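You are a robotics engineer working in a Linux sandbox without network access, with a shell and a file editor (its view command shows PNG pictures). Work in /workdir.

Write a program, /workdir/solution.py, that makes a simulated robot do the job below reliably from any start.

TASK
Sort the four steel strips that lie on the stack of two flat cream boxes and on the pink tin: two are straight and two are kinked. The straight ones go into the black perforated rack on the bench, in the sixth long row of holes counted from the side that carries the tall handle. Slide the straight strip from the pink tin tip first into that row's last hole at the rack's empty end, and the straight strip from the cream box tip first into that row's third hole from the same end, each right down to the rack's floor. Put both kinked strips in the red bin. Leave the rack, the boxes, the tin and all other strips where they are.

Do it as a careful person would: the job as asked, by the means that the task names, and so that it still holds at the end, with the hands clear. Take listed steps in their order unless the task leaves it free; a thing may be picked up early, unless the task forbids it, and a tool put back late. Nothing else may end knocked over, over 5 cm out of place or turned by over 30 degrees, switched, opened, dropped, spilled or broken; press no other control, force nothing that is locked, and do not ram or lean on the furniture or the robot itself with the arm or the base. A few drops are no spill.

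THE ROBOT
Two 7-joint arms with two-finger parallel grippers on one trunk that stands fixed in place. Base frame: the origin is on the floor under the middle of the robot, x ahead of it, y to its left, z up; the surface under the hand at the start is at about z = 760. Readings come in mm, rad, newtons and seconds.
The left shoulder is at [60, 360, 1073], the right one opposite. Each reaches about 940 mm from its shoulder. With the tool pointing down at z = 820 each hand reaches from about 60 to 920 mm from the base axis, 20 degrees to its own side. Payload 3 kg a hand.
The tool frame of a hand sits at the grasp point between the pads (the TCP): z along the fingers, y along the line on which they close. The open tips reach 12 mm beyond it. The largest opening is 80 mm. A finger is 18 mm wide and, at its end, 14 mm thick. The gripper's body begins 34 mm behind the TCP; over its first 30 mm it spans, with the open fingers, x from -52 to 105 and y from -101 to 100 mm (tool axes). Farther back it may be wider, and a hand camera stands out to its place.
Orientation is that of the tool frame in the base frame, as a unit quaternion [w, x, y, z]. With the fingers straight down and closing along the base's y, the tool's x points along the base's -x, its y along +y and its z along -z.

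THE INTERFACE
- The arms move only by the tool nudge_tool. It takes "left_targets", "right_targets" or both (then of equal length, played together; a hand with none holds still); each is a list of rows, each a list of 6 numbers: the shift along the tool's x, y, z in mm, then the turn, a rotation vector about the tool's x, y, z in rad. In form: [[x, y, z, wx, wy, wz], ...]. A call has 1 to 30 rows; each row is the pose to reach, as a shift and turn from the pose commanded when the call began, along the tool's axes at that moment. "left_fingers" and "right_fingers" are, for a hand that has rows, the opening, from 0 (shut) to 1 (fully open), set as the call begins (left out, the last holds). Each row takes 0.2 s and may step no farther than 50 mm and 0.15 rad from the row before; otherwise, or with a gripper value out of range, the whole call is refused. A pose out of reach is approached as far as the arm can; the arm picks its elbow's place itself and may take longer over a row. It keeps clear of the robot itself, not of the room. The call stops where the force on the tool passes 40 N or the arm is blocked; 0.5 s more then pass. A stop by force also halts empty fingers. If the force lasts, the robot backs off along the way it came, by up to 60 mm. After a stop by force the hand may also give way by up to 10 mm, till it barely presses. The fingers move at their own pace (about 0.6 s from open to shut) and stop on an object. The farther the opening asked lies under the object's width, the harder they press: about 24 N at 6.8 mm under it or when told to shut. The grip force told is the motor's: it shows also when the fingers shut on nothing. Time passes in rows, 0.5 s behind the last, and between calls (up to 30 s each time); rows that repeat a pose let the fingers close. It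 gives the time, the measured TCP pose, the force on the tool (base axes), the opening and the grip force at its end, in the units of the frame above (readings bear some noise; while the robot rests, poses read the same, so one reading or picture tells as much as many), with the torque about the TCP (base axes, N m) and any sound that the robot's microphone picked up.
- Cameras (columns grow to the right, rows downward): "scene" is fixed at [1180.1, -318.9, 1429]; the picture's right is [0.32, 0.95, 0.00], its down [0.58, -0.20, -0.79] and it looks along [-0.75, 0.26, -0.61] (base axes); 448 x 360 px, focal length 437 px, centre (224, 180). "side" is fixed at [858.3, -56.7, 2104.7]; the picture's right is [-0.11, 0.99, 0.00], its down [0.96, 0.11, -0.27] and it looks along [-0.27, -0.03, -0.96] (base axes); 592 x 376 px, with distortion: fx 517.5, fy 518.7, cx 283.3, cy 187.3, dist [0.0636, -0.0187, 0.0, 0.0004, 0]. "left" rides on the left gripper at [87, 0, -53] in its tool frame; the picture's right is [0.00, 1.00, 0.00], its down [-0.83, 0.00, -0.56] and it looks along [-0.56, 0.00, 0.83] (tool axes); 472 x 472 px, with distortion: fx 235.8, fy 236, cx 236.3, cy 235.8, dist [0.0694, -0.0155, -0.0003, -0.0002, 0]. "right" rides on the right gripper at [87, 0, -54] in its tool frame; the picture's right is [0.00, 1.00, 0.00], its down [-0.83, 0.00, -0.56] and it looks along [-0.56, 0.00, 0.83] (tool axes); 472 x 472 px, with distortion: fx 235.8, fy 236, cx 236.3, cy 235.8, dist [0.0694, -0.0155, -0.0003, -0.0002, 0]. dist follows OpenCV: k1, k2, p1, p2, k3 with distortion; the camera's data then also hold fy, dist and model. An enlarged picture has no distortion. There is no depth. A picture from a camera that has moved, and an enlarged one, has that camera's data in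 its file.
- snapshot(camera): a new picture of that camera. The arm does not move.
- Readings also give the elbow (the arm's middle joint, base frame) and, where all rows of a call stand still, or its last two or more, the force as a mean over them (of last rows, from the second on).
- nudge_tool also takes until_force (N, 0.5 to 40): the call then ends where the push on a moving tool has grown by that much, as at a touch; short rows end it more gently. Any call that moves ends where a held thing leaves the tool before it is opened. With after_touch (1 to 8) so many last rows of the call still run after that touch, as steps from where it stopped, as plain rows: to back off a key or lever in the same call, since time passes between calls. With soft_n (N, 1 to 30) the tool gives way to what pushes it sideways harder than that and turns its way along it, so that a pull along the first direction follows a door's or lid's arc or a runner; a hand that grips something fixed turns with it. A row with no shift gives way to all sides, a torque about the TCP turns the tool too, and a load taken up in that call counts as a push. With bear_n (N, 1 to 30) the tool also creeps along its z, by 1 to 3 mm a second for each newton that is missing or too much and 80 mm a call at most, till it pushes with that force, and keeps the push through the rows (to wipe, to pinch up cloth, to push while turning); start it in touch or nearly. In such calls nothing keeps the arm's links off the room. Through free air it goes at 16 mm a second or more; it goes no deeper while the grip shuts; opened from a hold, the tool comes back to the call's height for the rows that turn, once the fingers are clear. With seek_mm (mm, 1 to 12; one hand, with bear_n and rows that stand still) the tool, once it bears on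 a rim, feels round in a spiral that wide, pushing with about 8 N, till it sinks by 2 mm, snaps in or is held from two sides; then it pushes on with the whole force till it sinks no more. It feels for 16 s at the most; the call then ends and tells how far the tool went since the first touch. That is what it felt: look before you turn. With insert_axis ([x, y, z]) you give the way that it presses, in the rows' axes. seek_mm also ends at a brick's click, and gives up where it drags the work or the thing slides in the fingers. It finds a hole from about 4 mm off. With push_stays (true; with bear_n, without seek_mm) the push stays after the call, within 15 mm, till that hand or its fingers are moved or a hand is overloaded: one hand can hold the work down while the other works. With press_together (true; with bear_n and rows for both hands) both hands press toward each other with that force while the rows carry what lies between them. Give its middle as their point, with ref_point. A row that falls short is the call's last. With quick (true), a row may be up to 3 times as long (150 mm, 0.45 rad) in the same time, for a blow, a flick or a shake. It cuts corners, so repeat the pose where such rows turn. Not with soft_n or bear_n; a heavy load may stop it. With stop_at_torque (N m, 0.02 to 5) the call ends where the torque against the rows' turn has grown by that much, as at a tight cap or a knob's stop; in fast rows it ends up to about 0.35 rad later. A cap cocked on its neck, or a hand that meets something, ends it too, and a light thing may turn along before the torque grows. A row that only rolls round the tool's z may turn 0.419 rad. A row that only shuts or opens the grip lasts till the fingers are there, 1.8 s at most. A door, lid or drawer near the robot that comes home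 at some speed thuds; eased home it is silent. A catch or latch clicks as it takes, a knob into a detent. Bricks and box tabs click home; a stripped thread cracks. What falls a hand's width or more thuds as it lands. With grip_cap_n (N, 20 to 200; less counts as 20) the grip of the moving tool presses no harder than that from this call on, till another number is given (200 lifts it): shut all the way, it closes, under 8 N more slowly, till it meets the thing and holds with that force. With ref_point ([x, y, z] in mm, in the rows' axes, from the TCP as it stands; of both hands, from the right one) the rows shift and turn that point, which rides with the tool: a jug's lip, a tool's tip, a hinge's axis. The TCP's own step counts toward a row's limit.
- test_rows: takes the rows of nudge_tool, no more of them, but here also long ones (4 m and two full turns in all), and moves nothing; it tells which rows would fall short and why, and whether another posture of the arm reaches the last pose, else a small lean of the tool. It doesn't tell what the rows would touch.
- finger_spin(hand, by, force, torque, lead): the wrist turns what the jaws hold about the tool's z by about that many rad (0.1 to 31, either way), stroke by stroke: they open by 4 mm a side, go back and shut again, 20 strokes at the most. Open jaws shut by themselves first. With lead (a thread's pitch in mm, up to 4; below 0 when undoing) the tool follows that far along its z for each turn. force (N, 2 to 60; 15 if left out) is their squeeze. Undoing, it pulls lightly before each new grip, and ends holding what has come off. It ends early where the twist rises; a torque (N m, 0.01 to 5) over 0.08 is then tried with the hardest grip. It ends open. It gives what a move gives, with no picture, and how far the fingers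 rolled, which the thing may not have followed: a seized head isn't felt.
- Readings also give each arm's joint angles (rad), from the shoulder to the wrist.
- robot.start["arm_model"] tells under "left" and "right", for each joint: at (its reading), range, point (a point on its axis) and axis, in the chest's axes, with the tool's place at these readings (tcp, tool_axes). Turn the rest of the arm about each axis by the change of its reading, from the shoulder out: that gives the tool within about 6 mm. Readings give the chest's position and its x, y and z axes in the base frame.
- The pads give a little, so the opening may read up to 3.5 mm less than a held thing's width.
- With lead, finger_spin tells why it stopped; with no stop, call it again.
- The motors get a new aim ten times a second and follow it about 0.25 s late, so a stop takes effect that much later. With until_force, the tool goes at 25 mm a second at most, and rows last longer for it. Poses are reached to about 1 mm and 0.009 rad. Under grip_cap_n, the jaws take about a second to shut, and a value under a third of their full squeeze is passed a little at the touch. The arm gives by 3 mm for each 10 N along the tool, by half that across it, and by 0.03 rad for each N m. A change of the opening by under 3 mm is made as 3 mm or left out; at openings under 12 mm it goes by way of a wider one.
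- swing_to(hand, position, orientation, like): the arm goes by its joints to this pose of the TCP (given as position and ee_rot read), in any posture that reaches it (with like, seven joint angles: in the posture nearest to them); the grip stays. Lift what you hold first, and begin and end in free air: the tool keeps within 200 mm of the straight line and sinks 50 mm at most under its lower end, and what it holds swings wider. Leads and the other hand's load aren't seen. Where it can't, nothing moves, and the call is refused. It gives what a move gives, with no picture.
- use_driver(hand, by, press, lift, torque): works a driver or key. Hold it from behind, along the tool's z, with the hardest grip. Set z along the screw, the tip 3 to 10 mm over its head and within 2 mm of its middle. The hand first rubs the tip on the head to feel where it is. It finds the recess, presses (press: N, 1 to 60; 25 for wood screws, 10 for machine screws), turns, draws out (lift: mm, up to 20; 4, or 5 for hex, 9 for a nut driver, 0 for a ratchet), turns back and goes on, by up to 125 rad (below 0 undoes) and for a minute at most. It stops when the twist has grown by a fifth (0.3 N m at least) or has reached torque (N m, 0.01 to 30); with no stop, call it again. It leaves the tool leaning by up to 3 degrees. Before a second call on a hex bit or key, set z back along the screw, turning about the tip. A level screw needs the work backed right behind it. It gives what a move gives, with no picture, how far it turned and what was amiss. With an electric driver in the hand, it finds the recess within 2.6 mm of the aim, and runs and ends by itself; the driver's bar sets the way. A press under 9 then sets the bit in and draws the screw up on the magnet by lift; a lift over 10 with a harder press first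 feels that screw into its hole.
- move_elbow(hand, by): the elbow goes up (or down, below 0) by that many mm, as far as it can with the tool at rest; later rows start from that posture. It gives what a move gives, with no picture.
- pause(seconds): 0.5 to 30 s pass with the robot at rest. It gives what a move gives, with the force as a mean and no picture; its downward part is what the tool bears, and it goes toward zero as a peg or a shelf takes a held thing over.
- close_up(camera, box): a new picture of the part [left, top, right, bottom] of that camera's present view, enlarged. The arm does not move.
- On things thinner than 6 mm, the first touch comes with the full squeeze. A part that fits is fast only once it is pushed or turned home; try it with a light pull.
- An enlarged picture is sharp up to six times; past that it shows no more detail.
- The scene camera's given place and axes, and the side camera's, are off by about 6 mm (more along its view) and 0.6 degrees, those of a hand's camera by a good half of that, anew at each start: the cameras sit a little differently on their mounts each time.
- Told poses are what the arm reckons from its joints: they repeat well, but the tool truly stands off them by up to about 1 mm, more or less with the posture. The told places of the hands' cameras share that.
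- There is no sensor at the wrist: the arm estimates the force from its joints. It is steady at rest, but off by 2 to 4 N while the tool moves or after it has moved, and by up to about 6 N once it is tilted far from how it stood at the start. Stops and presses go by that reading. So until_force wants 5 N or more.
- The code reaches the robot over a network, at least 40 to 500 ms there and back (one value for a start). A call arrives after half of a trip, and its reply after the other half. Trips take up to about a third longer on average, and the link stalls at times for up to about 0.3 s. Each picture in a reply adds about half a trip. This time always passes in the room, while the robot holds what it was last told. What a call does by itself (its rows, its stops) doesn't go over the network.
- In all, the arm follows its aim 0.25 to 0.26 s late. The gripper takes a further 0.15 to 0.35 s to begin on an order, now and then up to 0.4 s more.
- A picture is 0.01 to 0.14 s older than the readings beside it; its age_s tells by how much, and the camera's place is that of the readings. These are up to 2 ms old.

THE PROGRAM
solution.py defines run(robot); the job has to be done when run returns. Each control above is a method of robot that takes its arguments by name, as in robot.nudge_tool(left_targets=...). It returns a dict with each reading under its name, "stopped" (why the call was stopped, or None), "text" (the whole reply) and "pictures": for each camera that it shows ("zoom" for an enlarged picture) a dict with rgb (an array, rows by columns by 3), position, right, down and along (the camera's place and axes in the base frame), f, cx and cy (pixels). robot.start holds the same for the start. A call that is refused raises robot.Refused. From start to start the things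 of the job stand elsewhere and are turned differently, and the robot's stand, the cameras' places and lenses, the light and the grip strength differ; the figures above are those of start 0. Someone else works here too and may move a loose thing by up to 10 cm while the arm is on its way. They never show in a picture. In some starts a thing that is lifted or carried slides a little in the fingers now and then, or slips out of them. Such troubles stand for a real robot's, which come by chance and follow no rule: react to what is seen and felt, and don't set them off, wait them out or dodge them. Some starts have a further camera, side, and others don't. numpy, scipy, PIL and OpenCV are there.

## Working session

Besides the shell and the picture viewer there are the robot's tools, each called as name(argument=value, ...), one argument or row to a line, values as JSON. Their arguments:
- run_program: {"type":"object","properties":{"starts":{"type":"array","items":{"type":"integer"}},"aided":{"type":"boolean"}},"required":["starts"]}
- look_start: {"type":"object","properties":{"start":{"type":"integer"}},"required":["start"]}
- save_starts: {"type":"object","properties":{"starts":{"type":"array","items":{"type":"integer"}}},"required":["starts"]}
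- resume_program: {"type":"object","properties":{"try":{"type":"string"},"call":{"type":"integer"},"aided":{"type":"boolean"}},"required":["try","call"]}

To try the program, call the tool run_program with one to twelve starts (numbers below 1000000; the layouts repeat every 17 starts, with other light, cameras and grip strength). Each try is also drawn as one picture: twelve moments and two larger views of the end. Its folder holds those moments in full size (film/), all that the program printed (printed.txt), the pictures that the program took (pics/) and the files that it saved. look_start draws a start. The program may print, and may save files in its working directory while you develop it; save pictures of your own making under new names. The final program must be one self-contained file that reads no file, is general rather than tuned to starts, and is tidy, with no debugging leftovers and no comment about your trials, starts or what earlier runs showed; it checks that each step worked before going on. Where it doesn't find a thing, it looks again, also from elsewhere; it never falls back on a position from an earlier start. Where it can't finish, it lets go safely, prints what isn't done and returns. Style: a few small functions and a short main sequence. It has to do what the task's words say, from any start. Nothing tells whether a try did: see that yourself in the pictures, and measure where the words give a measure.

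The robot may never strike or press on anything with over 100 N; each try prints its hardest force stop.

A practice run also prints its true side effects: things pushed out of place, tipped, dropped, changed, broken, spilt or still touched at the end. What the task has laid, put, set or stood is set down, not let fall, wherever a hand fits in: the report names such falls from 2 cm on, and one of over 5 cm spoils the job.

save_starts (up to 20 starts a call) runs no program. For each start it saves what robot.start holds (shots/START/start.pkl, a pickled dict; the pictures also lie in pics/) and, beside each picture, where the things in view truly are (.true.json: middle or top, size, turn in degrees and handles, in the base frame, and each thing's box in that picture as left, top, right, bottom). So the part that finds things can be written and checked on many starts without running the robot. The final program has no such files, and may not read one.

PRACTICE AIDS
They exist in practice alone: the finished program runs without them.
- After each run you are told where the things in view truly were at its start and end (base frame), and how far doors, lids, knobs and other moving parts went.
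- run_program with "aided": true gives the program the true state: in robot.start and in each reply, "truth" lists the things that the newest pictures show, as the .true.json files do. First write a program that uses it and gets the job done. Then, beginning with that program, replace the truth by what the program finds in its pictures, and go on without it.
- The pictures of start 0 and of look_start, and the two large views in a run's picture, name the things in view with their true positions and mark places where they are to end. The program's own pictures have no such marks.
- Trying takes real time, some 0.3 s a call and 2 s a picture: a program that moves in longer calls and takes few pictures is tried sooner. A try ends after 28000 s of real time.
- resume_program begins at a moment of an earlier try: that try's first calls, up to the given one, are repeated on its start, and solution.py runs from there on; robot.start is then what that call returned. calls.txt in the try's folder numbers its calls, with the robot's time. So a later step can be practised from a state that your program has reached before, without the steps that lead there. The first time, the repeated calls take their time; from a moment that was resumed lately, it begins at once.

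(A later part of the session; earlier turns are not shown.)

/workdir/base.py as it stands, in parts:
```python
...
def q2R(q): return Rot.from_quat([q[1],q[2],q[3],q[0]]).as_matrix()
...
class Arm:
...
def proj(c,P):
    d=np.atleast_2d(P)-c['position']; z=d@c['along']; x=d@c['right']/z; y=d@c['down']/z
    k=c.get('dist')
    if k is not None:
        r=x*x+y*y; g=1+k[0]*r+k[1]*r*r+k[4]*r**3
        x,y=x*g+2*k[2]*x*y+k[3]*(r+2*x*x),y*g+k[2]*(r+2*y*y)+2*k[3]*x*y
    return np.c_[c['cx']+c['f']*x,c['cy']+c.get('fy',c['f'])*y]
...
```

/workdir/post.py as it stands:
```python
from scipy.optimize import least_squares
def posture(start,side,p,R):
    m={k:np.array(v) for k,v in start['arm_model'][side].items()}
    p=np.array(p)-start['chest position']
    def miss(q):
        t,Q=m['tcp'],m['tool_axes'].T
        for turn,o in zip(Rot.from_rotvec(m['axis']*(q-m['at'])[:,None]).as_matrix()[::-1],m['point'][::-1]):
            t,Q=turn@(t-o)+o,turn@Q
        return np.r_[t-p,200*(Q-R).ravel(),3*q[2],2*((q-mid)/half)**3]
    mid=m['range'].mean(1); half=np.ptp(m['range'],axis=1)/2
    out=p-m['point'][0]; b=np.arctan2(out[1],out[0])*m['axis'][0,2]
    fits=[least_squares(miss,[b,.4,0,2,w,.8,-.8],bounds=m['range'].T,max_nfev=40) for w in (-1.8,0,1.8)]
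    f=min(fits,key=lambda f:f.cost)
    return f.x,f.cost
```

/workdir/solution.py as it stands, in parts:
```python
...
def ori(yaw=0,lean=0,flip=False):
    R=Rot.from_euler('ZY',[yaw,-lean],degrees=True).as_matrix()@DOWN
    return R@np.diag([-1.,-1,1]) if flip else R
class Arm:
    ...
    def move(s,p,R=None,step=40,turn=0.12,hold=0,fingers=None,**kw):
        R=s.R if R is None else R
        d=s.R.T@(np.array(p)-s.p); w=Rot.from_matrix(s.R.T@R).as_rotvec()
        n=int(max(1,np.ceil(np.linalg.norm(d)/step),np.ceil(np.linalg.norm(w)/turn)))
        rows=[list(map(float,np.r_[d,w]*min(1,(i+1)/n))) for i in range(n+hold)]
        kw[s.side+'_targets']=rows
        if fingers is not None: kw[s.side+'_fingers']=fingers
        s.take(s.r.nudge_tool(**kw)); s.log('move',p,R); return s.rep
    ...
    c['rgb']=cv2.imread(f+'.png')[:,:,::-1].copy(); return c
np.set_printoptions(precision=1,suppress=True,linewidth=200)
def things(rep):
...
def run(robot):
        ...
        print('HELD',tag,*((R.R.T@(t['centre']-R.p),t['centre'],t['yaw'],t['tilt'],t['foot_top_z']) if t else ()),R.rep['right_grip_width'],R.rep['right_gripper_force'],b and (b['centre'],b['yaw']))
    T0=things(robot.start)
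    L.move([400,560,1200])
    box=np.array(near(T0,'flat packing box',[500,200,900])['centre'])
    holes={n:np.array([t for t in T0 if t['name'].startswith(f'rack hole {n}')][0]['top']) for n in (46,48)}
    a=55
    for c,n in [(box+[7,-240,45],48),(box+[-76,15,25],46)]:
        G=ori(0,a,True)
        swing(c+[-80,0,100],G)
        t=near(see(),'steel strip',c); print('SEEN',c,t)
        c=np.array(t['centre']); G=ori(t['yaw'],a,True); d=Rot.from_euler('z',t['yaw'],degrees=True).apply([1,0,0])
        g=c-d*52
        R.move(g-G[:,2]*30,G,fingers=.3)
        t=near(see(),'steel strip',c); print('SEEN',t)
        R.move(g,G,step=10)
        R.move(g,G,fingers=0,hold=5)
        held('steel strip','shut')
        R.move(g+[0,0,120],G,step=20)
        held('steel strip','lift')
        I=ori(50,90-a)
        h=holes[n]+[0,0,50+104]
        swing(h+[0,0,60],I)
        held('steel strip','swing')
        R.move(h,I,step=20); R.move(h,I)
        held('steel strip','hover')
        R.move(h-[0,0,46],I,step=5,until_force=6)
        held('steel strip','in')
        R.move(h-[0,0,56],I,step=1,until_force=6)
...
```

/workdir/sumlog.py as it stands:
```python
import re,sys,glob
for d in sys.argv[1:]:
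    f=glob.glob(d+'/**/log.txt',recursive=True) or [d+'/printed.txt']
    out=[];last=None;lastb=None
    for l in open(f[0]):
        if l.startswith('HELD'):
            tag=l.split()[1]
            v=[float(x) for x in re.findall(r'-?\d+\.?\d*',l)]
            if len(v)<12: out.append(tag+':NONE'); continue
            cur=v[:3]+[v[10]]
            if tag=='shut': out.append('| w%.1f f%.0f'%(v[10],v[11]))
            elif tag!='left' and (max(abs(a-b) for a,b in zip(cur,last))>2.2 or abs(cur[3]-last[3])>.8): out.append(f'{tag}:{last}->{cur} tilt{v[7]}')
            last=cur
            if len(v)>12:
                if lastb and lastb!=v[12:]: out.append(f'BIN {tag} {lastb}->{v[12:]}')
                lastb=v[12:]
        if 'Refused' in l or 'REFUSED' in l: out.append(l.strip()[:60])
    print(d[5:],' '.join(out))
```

```bash
cd /workdir; python3 - <<'E'
s=open('solution.py').read()
s=s.replace("np.set_printoptions(precision=1","_f=open('log.txt','w',buffering=1); _p=print\ndef print(*a): _p(*a,file=_f)\nnp.set_printoptions(precision=1")
s=s.replace("a=55","a=43").replace("c+[-80,0,100]","c+[-30,0,100]").replace("R.move(g-G[:,2]*30,G,fingers=.3)","R.move(g+[0,0,25],G,fingers=.3)").replace("g+[0,0,120]","g+[20,0,120]").replace("ori(50,90-a)","ori(28,90-a)")
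s=s.replace("fingers=0,hold=5)","fingers=0,hold=7,grip_cap_n=20)")
s=s.replace("print('SEEN',c,t)","print('SEEN',t['centre']-c,t['yaw'])").replace("print('SEEN',t)","print('SEEN',t['centre']-c,t['yaw'])")
open('solution.py','w').write(s)
E
cp solution.py aided1.py
```

```text
(no output)
```

run_program(
  starts=[4,6,9,13,101,202,303,404],
  aided=true,
)

```text
start 4: the program ran to its end; ended at 113 s after 85 calls; force stops 0; side effects: none; picture: runs/007_start4/film.png
truly, at the start (base frame, mm): steel strip middle [517.0, 40.0, 877.0], turned 0.0 degrees; rack hole 48 in row 6 top [767.0, 21.0, 790.0], turned -88.0 degrees; steel strip middle [434.0, 295.0, 857.0], turned 0.0 degrees; rack hole 46 in row 6 top [766.0, 48.0, 790.0], turned -88.0 degrees; kinked reject strip middle [434.0, 145.0, 857.0], turned 0.0 degrees; red reject bin middle [498.0, -329.0, 822.0], turned -20.0 degrees; kinked reject strip middle [434.0, 215.0, 857.0], turned 0.0 degrees; perforated coating rack middle [746.0, 334.0, 1189.0], turned -88.0 degrees; flat packing box middle [510.0, 280.0, 832.0], turned -90.0 degrees; lid middle [520.0, 50.0, 867.0], turned -90.0 degrees; flat packing box middle [510.0, 280.0, 784.0], turned -90.0 degrees; steel strip middle [767.0, 480.0, 841.0], turned 32.0 degrees; tea tin middle [520.0, 50.0, 816.0], turned -90.0 degrees; steel strip middle [772.0, 491.0, 841.0], turned 92.0 degrees; steel strip middle [784.0, 471.0, 841.0], turned 92.0 degrees; steel strip middle [790.0, 462.0, 841.0], turned 152.0 degrees
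truly, at the end (base frame, mm): steel strip middle [773.0, 24.0, 841.0], turned -154.0 degrees; rack hole 48 in row 6 top [767.0, 21.0, 790.0], turned -88.0 degrees; steel strip middle [760.0, 47.0, 841.0], turned 10.0 degrees; rack hole 46 in row 6 top [766.0, 48.0, 790.0], turned -88.0 degrees; kinked reject strip middle [504.0, -329.0, 765.0], turned -64.0 degrees; red reject bin middle [498.0, -329.0, 822.0], turned -20.0 degrees; kinked reject strip middle [494.0, -339.0, 765.0], turned -13.0 degrees; lid middle [520.0, 50.0, 867.0], turned -90.0 degrees; steel strip middle [736.0, -154.0, 761.0], turned 57.0 degrees; steel strip middle [759.0, -151.0, 761.0], turned 64.0 degrees; tea tin middle [520.0, 50.0, 816.0], turned -90.0 degrees; steel strip middle [745.0, -116.0, 761.0], turned 49.0 degrees; steel strip middle [750.0, -87.0, 761.0], turned 36.0 degrees; steel strip middle [792.0, -146.0, 761.0], turned 70.0 degrees

start 6: the program ran to its end; ended at 114 s after 85 calls; force stops 0; side effects: none; picture: runs/007_start6/film.png
truly, at the start (base frame, mm): steel strip middle [567.0, -10.0, 877.0], turned 0.0 degrees; rack hole 48 in row 6 top [817.0, -29.0, 790.0], turned -88.0 degrees; steel strip middle [484.0, 245.0, 857.0], turned 0.0 degrees; rack hole 46 in row 6 top [816.0, -3.0, 790.0], turned -88.0 degrees; kinked reject strip middle [484.0, 95.0, 857.0], turned 0.0 degrees; red reject bin middle [535.0, -262.0, 822.0], turned -115.0 degrees; kinked reject strip middle [484.0, 165.0, 857.0], turned 0.0 degrees; flat packing box middle [560.0, 230.0, 832.0], turned -90.0 degrees; lid middle [570.0, 0.0, 867.0], turned -90.0 degrees; perforated coating rack middle [796.0, 284.0, 1189.0], turned -88.0 degrees; flat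 packing box middle [560.0, 230.0, 784.0], turned -90.0 degrees; tea tin middle [570.0, 0.0, 816.0], turned -90.0 degrees
truly, at the end (base frame, mm): steel strip middle [823.0, -27.0, 841.0], turned -165.0 degrees; rack hole 48 in row 6 top [817.0, -29.0, 790.0], turned -88.0 degrees; steel strip middle [822.0, 0.0, 841.0], turned -149.0 degrees; rack hole 46 in row 6 top [816.0, -3.0, 790.0], turned -88.0 degrees; kinked reject strip middle [536.0, -258.0, 765.0], turned 31.0 degrees; red reject bin middle [535.0, -262.0, 822.0], turned -115.0 degrees; kinked reject strip middle [547.0, -264.0, 767.0], turned 61.0 degrees; lid middle [571.0, 2.0, 867.0], turned -92.0 degrees; tea tin middle [571.0, 2.0, 816.0], turned -92.0 degrees; steel strip middle [786.0, -204.0, 761.0], turned 57.0 degrees; steel strip middle [795.0, -166.0, 761.0], turned 49.0 degrees; steel strip middle [809.0, -201.0, 761.0], turned 64.0 degrees; steel strip middle [800.0, -138.0, 761.0], turned 36.0 degrees; steel strip middle [842.0, -196.0, 761.0], turned 70.0 degrees; steel strip middle [896.0, -244.0, 761.0], turned -8.0 degrees

start 9: the program ran to its end; ended at 104 s after 85 calls; force stops 0; side effects: none; picture: runs/007_start9/film.png
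truly, at the start (base frame, mm): steel strip middle [517.0, -10.0, 877.0], turned 0.0 degrees; rack hole 48 in row 6 top [767.0, -29.0, 790.0], turned -88.0 degrees; steel strip middle [434.0, 245.0, 857.0], turned 0.0 degrees; rack hole 46 in row 6 top [766.0, -3.0, 790.0], turned -88.0 degrees; kinked reject strip middle [434.0, 95.0, 857.0], turned 0.0 degrees; red reject bin middle [502.0, -198.0, 822.0], turned -80.0 degrees; kinked reject strip middle [434.0, 165.0, 857.0], turned 0.0 degrees; flat packing box middle [510.0, 230.0, 832.0], turned -90.0 degrees; perforated coating rack middle [746.0, 284.0, 1189.0], turned -88.0 degrees; flat packing box middle [510.0, 230.0, 784.0], turned -90.0 degrees; lid middle [520.0, 0.0, 867.0], turned -90.0 degrees; steel strip middle [767.0, 430.0, 841.0], turned 32.0 degrees; steel strip middle [772.0, 441.0, 841.0], turned 92.0 degrees; steel strip middle [785.0, 421.0, 841.0], turned 92.0 degrees; steel strip middle [790.0, 411.0, 841.0], turned 152.0 degrees; steel strip middle [772.0, 454.0, 841.0], turned 92.0 degrees
truly, at the end (base frame, mm): steel strip middle [772.0, -27.0, 841.0], turned -179.0 degrees; rack hole 48 in row 6 top [767.0, -29.0, 790.0], turned -88.0 degrees; steel strip middle [773.0, -3.0, 841.0], turned -175.0 degrees; rack hole 46 in row 6 top [766.0, -3.0, 790.0], turned -88.0 degrees; kinked reject strip middle [507.0, -198.0, 765.0], turned 69.0 degrees; red reject bin middle [502.0, -198.0, 822.0], turned -80.0 degrees; kinked reject strip middle [510.0, -194.0, 765.0], turned 100.0 degrees; lid middle [520.0, 0.0, 867.0], turned -90.0 degrees; tea tin middle [520.0, 0.0, 816.0], turned -90.0 degrees; steel strip middle [736.0, -204.0, 761.0], turned 57.0 degrees; steel strip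 middle [745.0, -166.0, 761.0], turned 49.0 degrees; steel strip middle [759.0, -201.0, 761.0], turned 64.0 degrees; steel strip middle [750.0, -138.0, 761.0], turned 36.0 degrees; steel strip middle [792.0, -196.0, 761.0], turned 70.0 degrees; steel strip middle [846.0, -244.0, 761.0], turned -8.0 degrees; steel strip middle [840.0, -124.0, 761.0], turned 11.0 degrees

start 13: the program ran to its end; ended at 105 s after 85 calls; force stops 0; side effects: none; picture: runs/007_start13/film.png
truly, at the start (base frame, mm): steel strip middle [517.0, -60.0, 877.0], turned 0.0 degrees; rack hole 48 in row 6 top [767.0, -79.0, 790.0], turned -88.0 degrees; steel strip middle [434.0, 195.0, 857.0], turned 0.0 degrees; rack hole 46 in row 6 top [766.0, -53.0, 790.0], turned -88.0 degrees; kinked reject strip middle [434.0, 45.0, 857.0], turned 0.0 degrees; red reject bin middle [519.0, -386.0, 822.0], turned -88.0 degrees; kinked reject strip middle [434.0, 115.0, 857.0], turned 0.0 degrees; flat packing box middle [510.0, 180.0, 832.0], turned -90.0 degrees; lid middle [520.0, -50.0, 867.0], turned -90.0 degrees; perforated coating rack middle [746.0, 234.0, 1189.0], turned -88.0 degrees; flat packing box middle [510.0, 180.0, 784.0], turned -90.0 degrees; tea tin middle [520.0, -50.0, 816.0], turned -90.0 degrees; steel strip middle [767.0, 380.0, 841.0], turned 32.0 degrees; steel strip middle [736.0, -254.0, 761.0], turned 57.0 degrees; steel strip middle [745.0, -216.0, 761.0], turned 49.0 degrees; steel strip middle [790.0, 361.0, 841.0], turned 152.0 degrees
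truly, at the end (base frame, mm): steel strip middle [773.0, -78.0, 841.0], turned -166.0 degrees; rack hole 48 in row 6 top [767.0, -79.0, 790.0], turned -88.0 degrees; steel strip middle [771.0, -50.0, 841.0], turned -151.0 degrees; rack hole 46 in row 6 top [766.0, -53.0, 790.0], turned -88.0 degrees; kinked reject strip middle [513.0, -373.0, 765.0], turned 27.0 degrees; red reject bin middle [519.0, -386.0, 822.0], turned -88.0 degrees; kinked reject strip middle [530.0, -386.0, 765.0], turned 59.0 degrees; steel strip middle [736.0, -254.0, 761.0], turned 57.0 degrees; steel strip middle [759.0, -251.0, 761.0], turned 64.0 degrees; steel strip middle [745.0, -216.0, 761.0], turned 49.0 degrees; lid middle [520.0, -52.0, 867.0], turned -88.0 degrees; steel strip middle [792.0, -246.0, 761.0], turned 70.0 degrees; steel strip middle [750.0, -188.0, 761.0], turned 36.0 degrees; tea tin middle [520.0, -52.0, 816.0], turned -88.0 degrees; steel strip middle [846.0, -294.0, 761.0], turned -8.0 degrees

start 101: the program ran to its end; ended at 103 s after 85 calls; force stops 0; side effects: none; picture: runs/007_start101/film.png
truly, at the start (base frame, mm): steel strip middle [517.0, -10.0, 877.0], turned 0.0 degrees; rack hole 48 in row 6 top [767.0, -29.0, 790.0], turned -88.0 degrees; steel strip middle [434.0, 245.0, 857.0], turned 0.0 degrees; rack hole 46 in row 6 top [766.0, -2.0, 790.0], turned -88.0 degrees; kinked reject strip middle [434.0, 95.0, 857.0], turned 0.0 degrees; red reject bin middle [581.0, -341.0, 822.0], turned 90.0 degrees; kinked reject strip middle [434.0, 165.0, 857.0], turned 0.0 degrees; flat packing box middle [510.0, 230.0, 832.0], turned -90.0 degrees; lid middle [520.0, 0.0, 867.0], turned -90.0 degrees; perforated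 coating rack middle [746.0, 284.0, 1189.0], turned -88.0 degrees; flat packing box middle [510.0, 230.0, 784.0], turned -90.0 degrees; tea tin middle [520.0, 0.0, 816.0], turned -90.0 degrees; steel strip middle [736.0, -204.0, 761.0], turned 57.0 degrees; steel strip middle [759.0, -201.0, 761.0], turned 64.0 degrees; steel strip middle [745.0, -166.0, 761.0], turned 49.0 degrees
truly, at the end (base frame, mm): steel strip middle [773.0, -28.0, 841.0], turned -164.0 degrees; rack hole 48 in row 6 top [767.0, -29.0, 790.0], turned -88.0 degrees; steel strip middle [772.0, 0.0, 841.0], turned -153.0 degrees; rack hole 46 in row 6 top [766.0, -2.0, 790.0], turned -88.0 degrees; kinked reject strip middle [579.0, -337.0, 765.0], turned 49.0 degrees; red reject bin middle [581.0, -341.0, 823.0], turned 90.0 degrees; kinked reject strip middle [584.0, -344.0, 766.0], turned 38.0 degrees; steel strip middle [736.0, -204.0, 761.0], turned 57.0 degrees; steel strip middle [759.0, -201.0, 761.0], turned 64.0 degrees; steel strip middle [745.0, -166.0, 761.0], turned 49.0 degrees; steel strip middle [792.0, -196.0, 761.0], turned 70.0 degrees; steel strip middle [750.0, -137.0, 761.0], turned 36.0 degrees; steel strip middle [846.0, -244.0, 761.0], turned -8.0 degrees; lid middle [520.0, -1.0, 867.0], turned -89.0 degrees; steel strip middle [882.0, -225.0, 761.0], turned -22.0 degrees; steel strip middle [875.0, -185.0, 761.0], turned -6.0 degrees

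start 202: the program ran to its end; ended at 125 s after 85 calls; force stops 0; side effects: none; picture: runs/007_start202/film.png
truly, at the start (base frame, mm): steel strip middle [517.0, -60.0, 877.0], turned 0.0 degrees; rack hole 48 in row 6 top [767.0, -79.0, 790.0], turned -88.0 degrees; steel strip middle [434.0, 195.0, 857.0], turned 0.0 degrees; rack hole 46 in row 6 top [766.0, -52.0, 790.0], turned -88.0 degrees; kinked reject strip middle [434.0, 45.0, 857.0], turned 0.0 degrees; red reject bin middle [466.0, -331.0, 822.0], turned 130.0 degrees; kinked reject strip middle [434.0, 115.0, 857.0], turned 0.0 degrees; perforated coating rack middle [746.0, 234.0, 1189.0], turned -88.0 degrees; flat packing box middle [510.0, 180.0, 832.0], turned -90.0 degrees; steel strip middle [767.0, 380.0, 841.0], turned 32.0 degrees; steel strip middle [790.0, 362.0, 841.0], turned 152.0 degrees; steel strip middle [784.0, 371.0, 841.0], turned 92.0 degrees; steel strip middle [772.0, 391.0, 841.0], turned 92.0 degrees; steel strip middle [796.0, 378.0, 841.0], turned 92.0 degrees; steel strip middle [789.0, 388.0, 841.0], turned 152.0 degrees; steel strip middle [772.0, 404.0, 841.0], turned 92.0 degrees
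truly, at the end (base frame, mm): steel strip middle [772.0, -80.0, 842.0], turned 178.0 degrees; rack hole 48 in row 6 top [767.0, -79.0, 790.0], turned -88.0 degrees; steel strip middle [762.0, -51.0, 842.0], turned -12.0 degrees; rack hole 46 in row 6 top [766.0, -52.0, 790.0], turned -88.0 degrees; kinked reject strip middle [476.0, -324.0, 765.0], turned 133.0 degrees; red reject bin middle [466.0, -331.0, 822.0], turned 130.0 degrees; kinked reject strip middle [463.0, -329.0, 765.0], turned 128.0 degrees; lid middle [521.0, -53.0, 867.0], turned -87.0 degrees; steel strip middle [736.0, -254.0, 761.0], turned 57.0 degrees; tea tin middle [521.0, -53.0, 816.0], turned -87.0 degrees; steel strip middle [759.0, -251.0, 761.0], turned 64.0 degrees; steel strip middle [745.0, -216.0, 761.0], turned 49.0 degrees; steel strip middle [750.0, -187.0, 761.0], turned 36.0 degrees; steel strip middle [792.0, -246.0, 761.0], turned 70.0 degrees; steel strip middle [846.0, -294.0, 761.0], turned -8.0 degrees

start 303: the program ran to its end; ended at 107 s after 85 calls; force stops 0; side effects: none; picture: runs/007_start303/film.png
truly, at the start (base frame, mm): steel strip middle [517.0, -10.0, 877.0], turned 0.0 degrees; rack hole 48 in row 6 top [767.0, -29.0, 790.0], turned -88.0 degrees; steel strip middle [434.0, 245.0, 857.0], turned 0.0 degrees; rack hole 46 in row 6 top [766.0, -3.0, 790.0], turned -88.0 degrees; kinked reject strip middle [434.0, 95.0, 857.0], turned 0.0 degrees; red reject bin middle [511.0, -358.0, 822.0], turned -147.0 degrees; kinked reject strip middle [434.0, 165.0, 857.0], turned 0.0 degrees; perforated coating rack middle [746.0, 284.0, 1189.0], turned -88.0 degrees; flat packing box middle [510.0, 230.0, 832.0], turned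 -90.0 degrees; flat packing box middle [510.0, 230.0, 784.0], turned -90.0 degrees; lid middle [520.0, 0.0, 867.0], turned -90.0 degrees; steel strip middle [767.0, 430.0, 841.0], turned 32.0 degrees; steel strip middle [790.0, 411.0, 841.0], turned 152.0 degrees; steel strip middle [785.0, 421.0, 841.0], turned 92.0 degrees; tea tin middle [520.0, 0.0, 816.0], turned -90.0 degrees; steel strip middle [772.0, 441.0, 841.0], turned 92.0 degrees
truly, at the end (base frame, mm): steel strip middle [773.0, -28.0, 841.0], turned -165.0 degrees; rack hole 48 in row 6 top [767.0, -29.0, 790.0], turned -88.0 degrees; steel strip middle [772.0, 0.0, 841.0], turned -152.0 degrees; rack hole 46 in row 6 top [766.0, -3.0, 790.0], turned -88.0 degrees; kinked reject strip middle [516.0, -354.0, 765.0], turned -8.0 degrees; red reject bin middle [511.0, -358.0, 822.0], turned -147.0 degrees; kinked reject strip middle [515.0, -345.0, 765.0], turned -13.0 degrees; steel strip middle [736.0, -204.0, 761.0], turned 57.0 degrees; lid middle [520.0, 0.0, 867.0], turned -90.0 degrees; steel strip middle [759.0, -201.0, 761.0], turned 64.0 degrees; steel strip middle [745.0, -166.0, 761.0], turned 49.0 degrees; tea tin middle [520.0, 0.0, 816.0], turned -90.0 degrees; steel strip middle [792.0, -196.0, 761.0], turned 70.0 degrees; steel strip middle [750.0, -138.0, 761.0], turned 36.0 degrees

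start 404: the program ran to its end; ended at 105 s after 85 calls; force stops 0; side effects: none; picture: runs/007_start404/film.png
truly, at the start (base frame, mm): steel strip middle [517.0, -60.0, 877.0], turned 0.0 degrees; rack hole 48 in row 6 top [767.0, -79.0, 790.0], turned -88.0 degrees; steel strip middle [434.0, 195.0, 857.0], turned 0.0 degrees; rack hole 46 in row 6 top [766.0, -53.0, 790.0], turned -88.0 degrees; kinked reject strip middle [434.0, 45.0, 857.0], turned 0.0 degrees; red reject bin middle [519.0, -386.0, 822.0], turned -88.0 degrees; kinked reject strip middle [434.0, 115.0, 857.0], turned 0.0 degrees; flat packing box middle [510.0, 180.0, 832.0], turned -90.0 degrees; lid middle [520.0, -50.0, 867.0], turned -90.0 degrees; flat packing box middle [510.0, 180.0, 784.0], turned -90.0 degrees; perforated coating rack middle [746.0, 234.0, 1189.0], turned -88.0 degrees; tea tin middle [520.0, -50.0, 816.0], turned -90.0 degrees; steel strip middle [736.0, -254.0, 761.0], turned 57.0 degrees
truly, at the end (base frame, mm): steel strip middle [773.0, -80.0, 841.0], turned -171.0 degrees; rack hole 48 in row 6 top [767.0, -79.0, 790.0], turned -88.0 degrees; steel strip middle [771.0, -50.0, 842.0], turned -134.0 degrees; rack hole 46 in row 6 top [766.0, -53.0, 790.0], turned -88.0 degrees; kinked reject strip middle [521.0, -384.0, 765.0], turned 56.0 degrees; red reject bin middle [519.0, -386.0, 822.0], turned -88.0 degrees; kinked reject strip middle [529.0, -389.0, 766.0], turned 57.0 degrees; steel strip middle [736.0, -254.0, 761.0], turned 57.0 degrees; steel strip middle [759.0, -251.0, 761.0], turned 64.0 degrees; steel strip middle [745.0, -216.0, 761.0], turned 49.0 degrees; lid middle [521.0, -53.0, 867.0], turned -87.0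 degrees; steel strip middle [792.0, -246.0, 761.0], turned 70.0 degrees; steel strip middle [750.0, -188.0, 761.0], turned 36.0 degrees; tea tin middle [521.0, -53.0, 816.0], turned -87.0 degrees; steel strip middle [846.0, -294.0, 761.0], turned -8.0 degrees
```

```bash
cd /workdir; ls runs/007_start4; python3 sumlog.py runs/007*; grep -h "^SEEN \[" runs/007*/log.txt | sort | uniq -c
```

```text
calls.txt
film
film.png
log.txt
pics
printed.txt
solution.py
007_start101 | w3.4 f22 | w3.6 f22 | w3.4 f22 BIN left [581.0, -341.0, 822.0, 90.0]->[581.0, -341.0, 823.0, 90.0] | w3.4 f22
007_start13 | w3.4 f22 | w3.5 f23 | w3.2 f18 | w3.2 f23
007_start202 | w3.4 f16 floor:[38.1, -0.3, 36.4, 3.2]->[37.4, -0.2, 36.4, 1.5] tilt90.0 | w3.6 f17 floor:[36.4, -0.8, 35.5, 3.4]->[35.8, -0.4, 35.0, 1.5] tilt90.0 | w3.2 f16 down:[-44.6, -9.8, -7.1, 3.2]->[-44.7, 0.3, -10.4, 1.1] tilt91.0 | w3.2 f17
007_start303 | w3.2 f21 | w3.2 f20 | w3.2 f21 | w3.2 f21
007_start4 | w3.5 f16 | w3.5 f22 | w3.8 f8 | w3.0 f34 swing:[-45.4, -10.5, -6.6, 3.0]->[-45.5, 0.0, -10.0, 1.0] tilt91.0
007_start404 | w3.5 f18 | w3.5 f19 | w3.4 f18 | w3.2 f18
007_start6 | w3.4 f18 | w3.7 f20 | w3.4 f22 | w3.1 f19
007_start9 | w3.5 f20 floor:[37.5, -0.7, 35.5, 3.0]->[37.6, 0.9, 34.9, 1.5] tilt89.0 | w3.5 f20 | w3.5 f21 | w3.2 f20 swing:[-45.3, -10.3, -7.6, 3.2]->[-45.5, -10.7, -4.8, 3.0] tilt18.0
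     48 SEEN [0. 0. 0.] 0.0
```

```bash
cd /workdir; cat base.py post.py > solution.py; cat >> solution.py <<'E'
_f=open('log.txt','w',buffering=1); _p=print
def print(*a): _p(*a,file=_f)
np.set_printoptions(precision=1,suppress=True,linewidth=200)
def things(rep):
    t=rep.get('truth',[]); return t.get('things',[]) if isinstance(t,dict) else t
def run(robot):
    L,R=Arm(robot,'left'),Arm(robot,'right'); D={}
    def swing(p,Q): R.swing(p,Q,posture(robot.start,'right',p,Q)[0])
    def snap(tag):
        r=robot.snapshot(camera='right'); D[tag]=dict(r['pictures']['right'],p=R.p,R=R.R,w=R.rep['right_grip_width'],truth=things(r)); return things(r)
    def close(tag,pts,pad=10):
        c0=robot.start['pictures']['right']; R0=q2R(robot.start['right_ee_rot']); T=R.R@R0.T
        c=dict(c0,position=R.p+T@(c0['position']-robot.start['right_position']),**{k:T@c0[k] for k in('right','down','along')})
        uv=proj(c,np.array(pts,float)); lo,hi=uv.min(0),uv.max(0); h=min(235,max(40,(hi-lo).max()/2+pad)); m=np.clip((lo+hi)/2,h,472-h)
        r=robot.close_up(camera='right',box=list(map(float,np.r_[m-h,m+h])))
        D[tag]=dict(r['pictures']['zoom'],p=R.p,R=R.R,w=R.rep['right_grip_width'],truth=things(r),keys=list(r))
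    def near(T,name,p):
        c=[t for t in T if t['name']==name]
        return min(c,key=lambda t:np.linalg.norm(np.array(t['centre'])-p)) if c else None
    def sq(c,a,b): return [c+[i*a,j*b,0] for i in(-1,1) for j in (-1,1)]
    T0=things(robot.start); D['T0']=T0
    L.move([400,560,1200])
    box=np.array(near(T0,'flat packing box',[500,200,900])['centre'])
    holes={n:np.array([t for t in T0 if t['name'].startswith(f'rack hole {n}')][0]['top'])+[0,0,42] for n in (46,48)}
    swing([430,130,1180],ori(0,-10))
    snap('over'); close('obox',sq(box+[0,0,24],135,170)); close('otin',sq(box+[10,-230,44],75,75))
    a=43; G=ori(0,a,True)
    swing(box+[50,0,80],G); snap('fing'); close('fingz',[R.p+R.R@[0,y,0] for y in(-70,70)])
    for c,n,hz in [(box+[7,-240,45],48,3.5),(box+[-76,15,25],46,1)]:
        g=c-[52,0,0]-G@[-5,0,hz]
        swing(g+[20,0,100],G)
        R.move(g+[0,0,28],G,fingers=.5)
        close(f'pre{n}',sq(c,62,10))
        R.move(g,G,step=10,fingers=.25)
        R.move(g,G,fingers=0,hold=7,grip_cap_n=20)
        ends=[R.R.T@(c+[x,0,0]-R.p) for x in(-52,52)]
        R.move(g+[0,0,28],G,step=10)
        close(f'lift{n}',[R.p+R.R@e for e in ends],25)
        R.move(g+[20,0,120],G,step=20)
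        h=holes[n]
        swing(holes[48]+[-30,15,130],ori(15,0))
        close(f'rack{n}',sq(holes[48]+[-10,30,0],100,80))
        I=ori(28,90-a)
        p=h+[0,0,6]-I@ends[1]
        swing(p+[0,0,80],I)
        R.move(p+[0,0,15],I,step=20)
        close(f'high{n}',[R.p+R.R@e for e in ends],25)
        R.move(p,I,step=20); R.move(p,I)
        close(f'hov{n}',[R.p+R.R@e for e in ends],25)
        close(f'tip{n}',[R.p+R.R@ends[1]],60)
        R.move(p-[0,0,42],I,step=5,until_force=6)
        R.move(p-[0,0,54],I,step=1,until_force=6)
        close(f'in{n}',[R.p+R.R@e for e in ends],25)
        R.move(R.p,fingers=.2,hold=3)
        R.move(R.p-I[:,1]*12,step=4)
        R.move(R.p-I[:,2]*60)
        close(f'out{n}',[h,h+[0,0,62]],30)
        R.move(R.p+[0,0,80])
    for i,c in enumerate([box+[-76,-135,25],box+[-76,-65,25]]):
        G=ori(0,-12)
        g=c+[-46,10,2]
        swing(g+[0,0,100],G)
        R.move(g+[0,0,45],G,fingers=1,hold=2)
        close(f'prek{i}',sq(c,62,20))
        R.move(g,G,step=10,fingers=.25)
        R.move(g,G,fingers=0,hold=7)
        R.move(g+[0,0,28],G,step=10)
        snap(f'liftk{i}')
        R.move(g+[0,0,160],G,step=20)
        swing([560,-300,1130],ori(0,-28))
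        b=near(snap(f'bin{i}'),'red reject bin',c)
        yaw=(b['yaw']-45+90)%180-90+45
        B=ori(yaw,-28); d=Rot.from_euler('z',yaw,degrees=True).apply([1,0,0])
        p=np.array(b['centre'])-d*38; p[2]=802
        swing(p+[0,0,150],B)
        snap(f'above{i}')
        R.move(p+[0,0,30],B,step=15)
        R.move(p,B,step=4,until_force=7)
        snap(f'down{i}')
        R.move(R.p,fingers=.25,hold=3)
        R.move(p+[0,0,180],B,step=20)
        close(f'after{i}',sq(np.array(b['centre'])-[0,0,57],90,90))
    pickle.dump(D,open('data.pkl','wb'))
E
cp solution.py collect1.py
```

```text
(no output)
```

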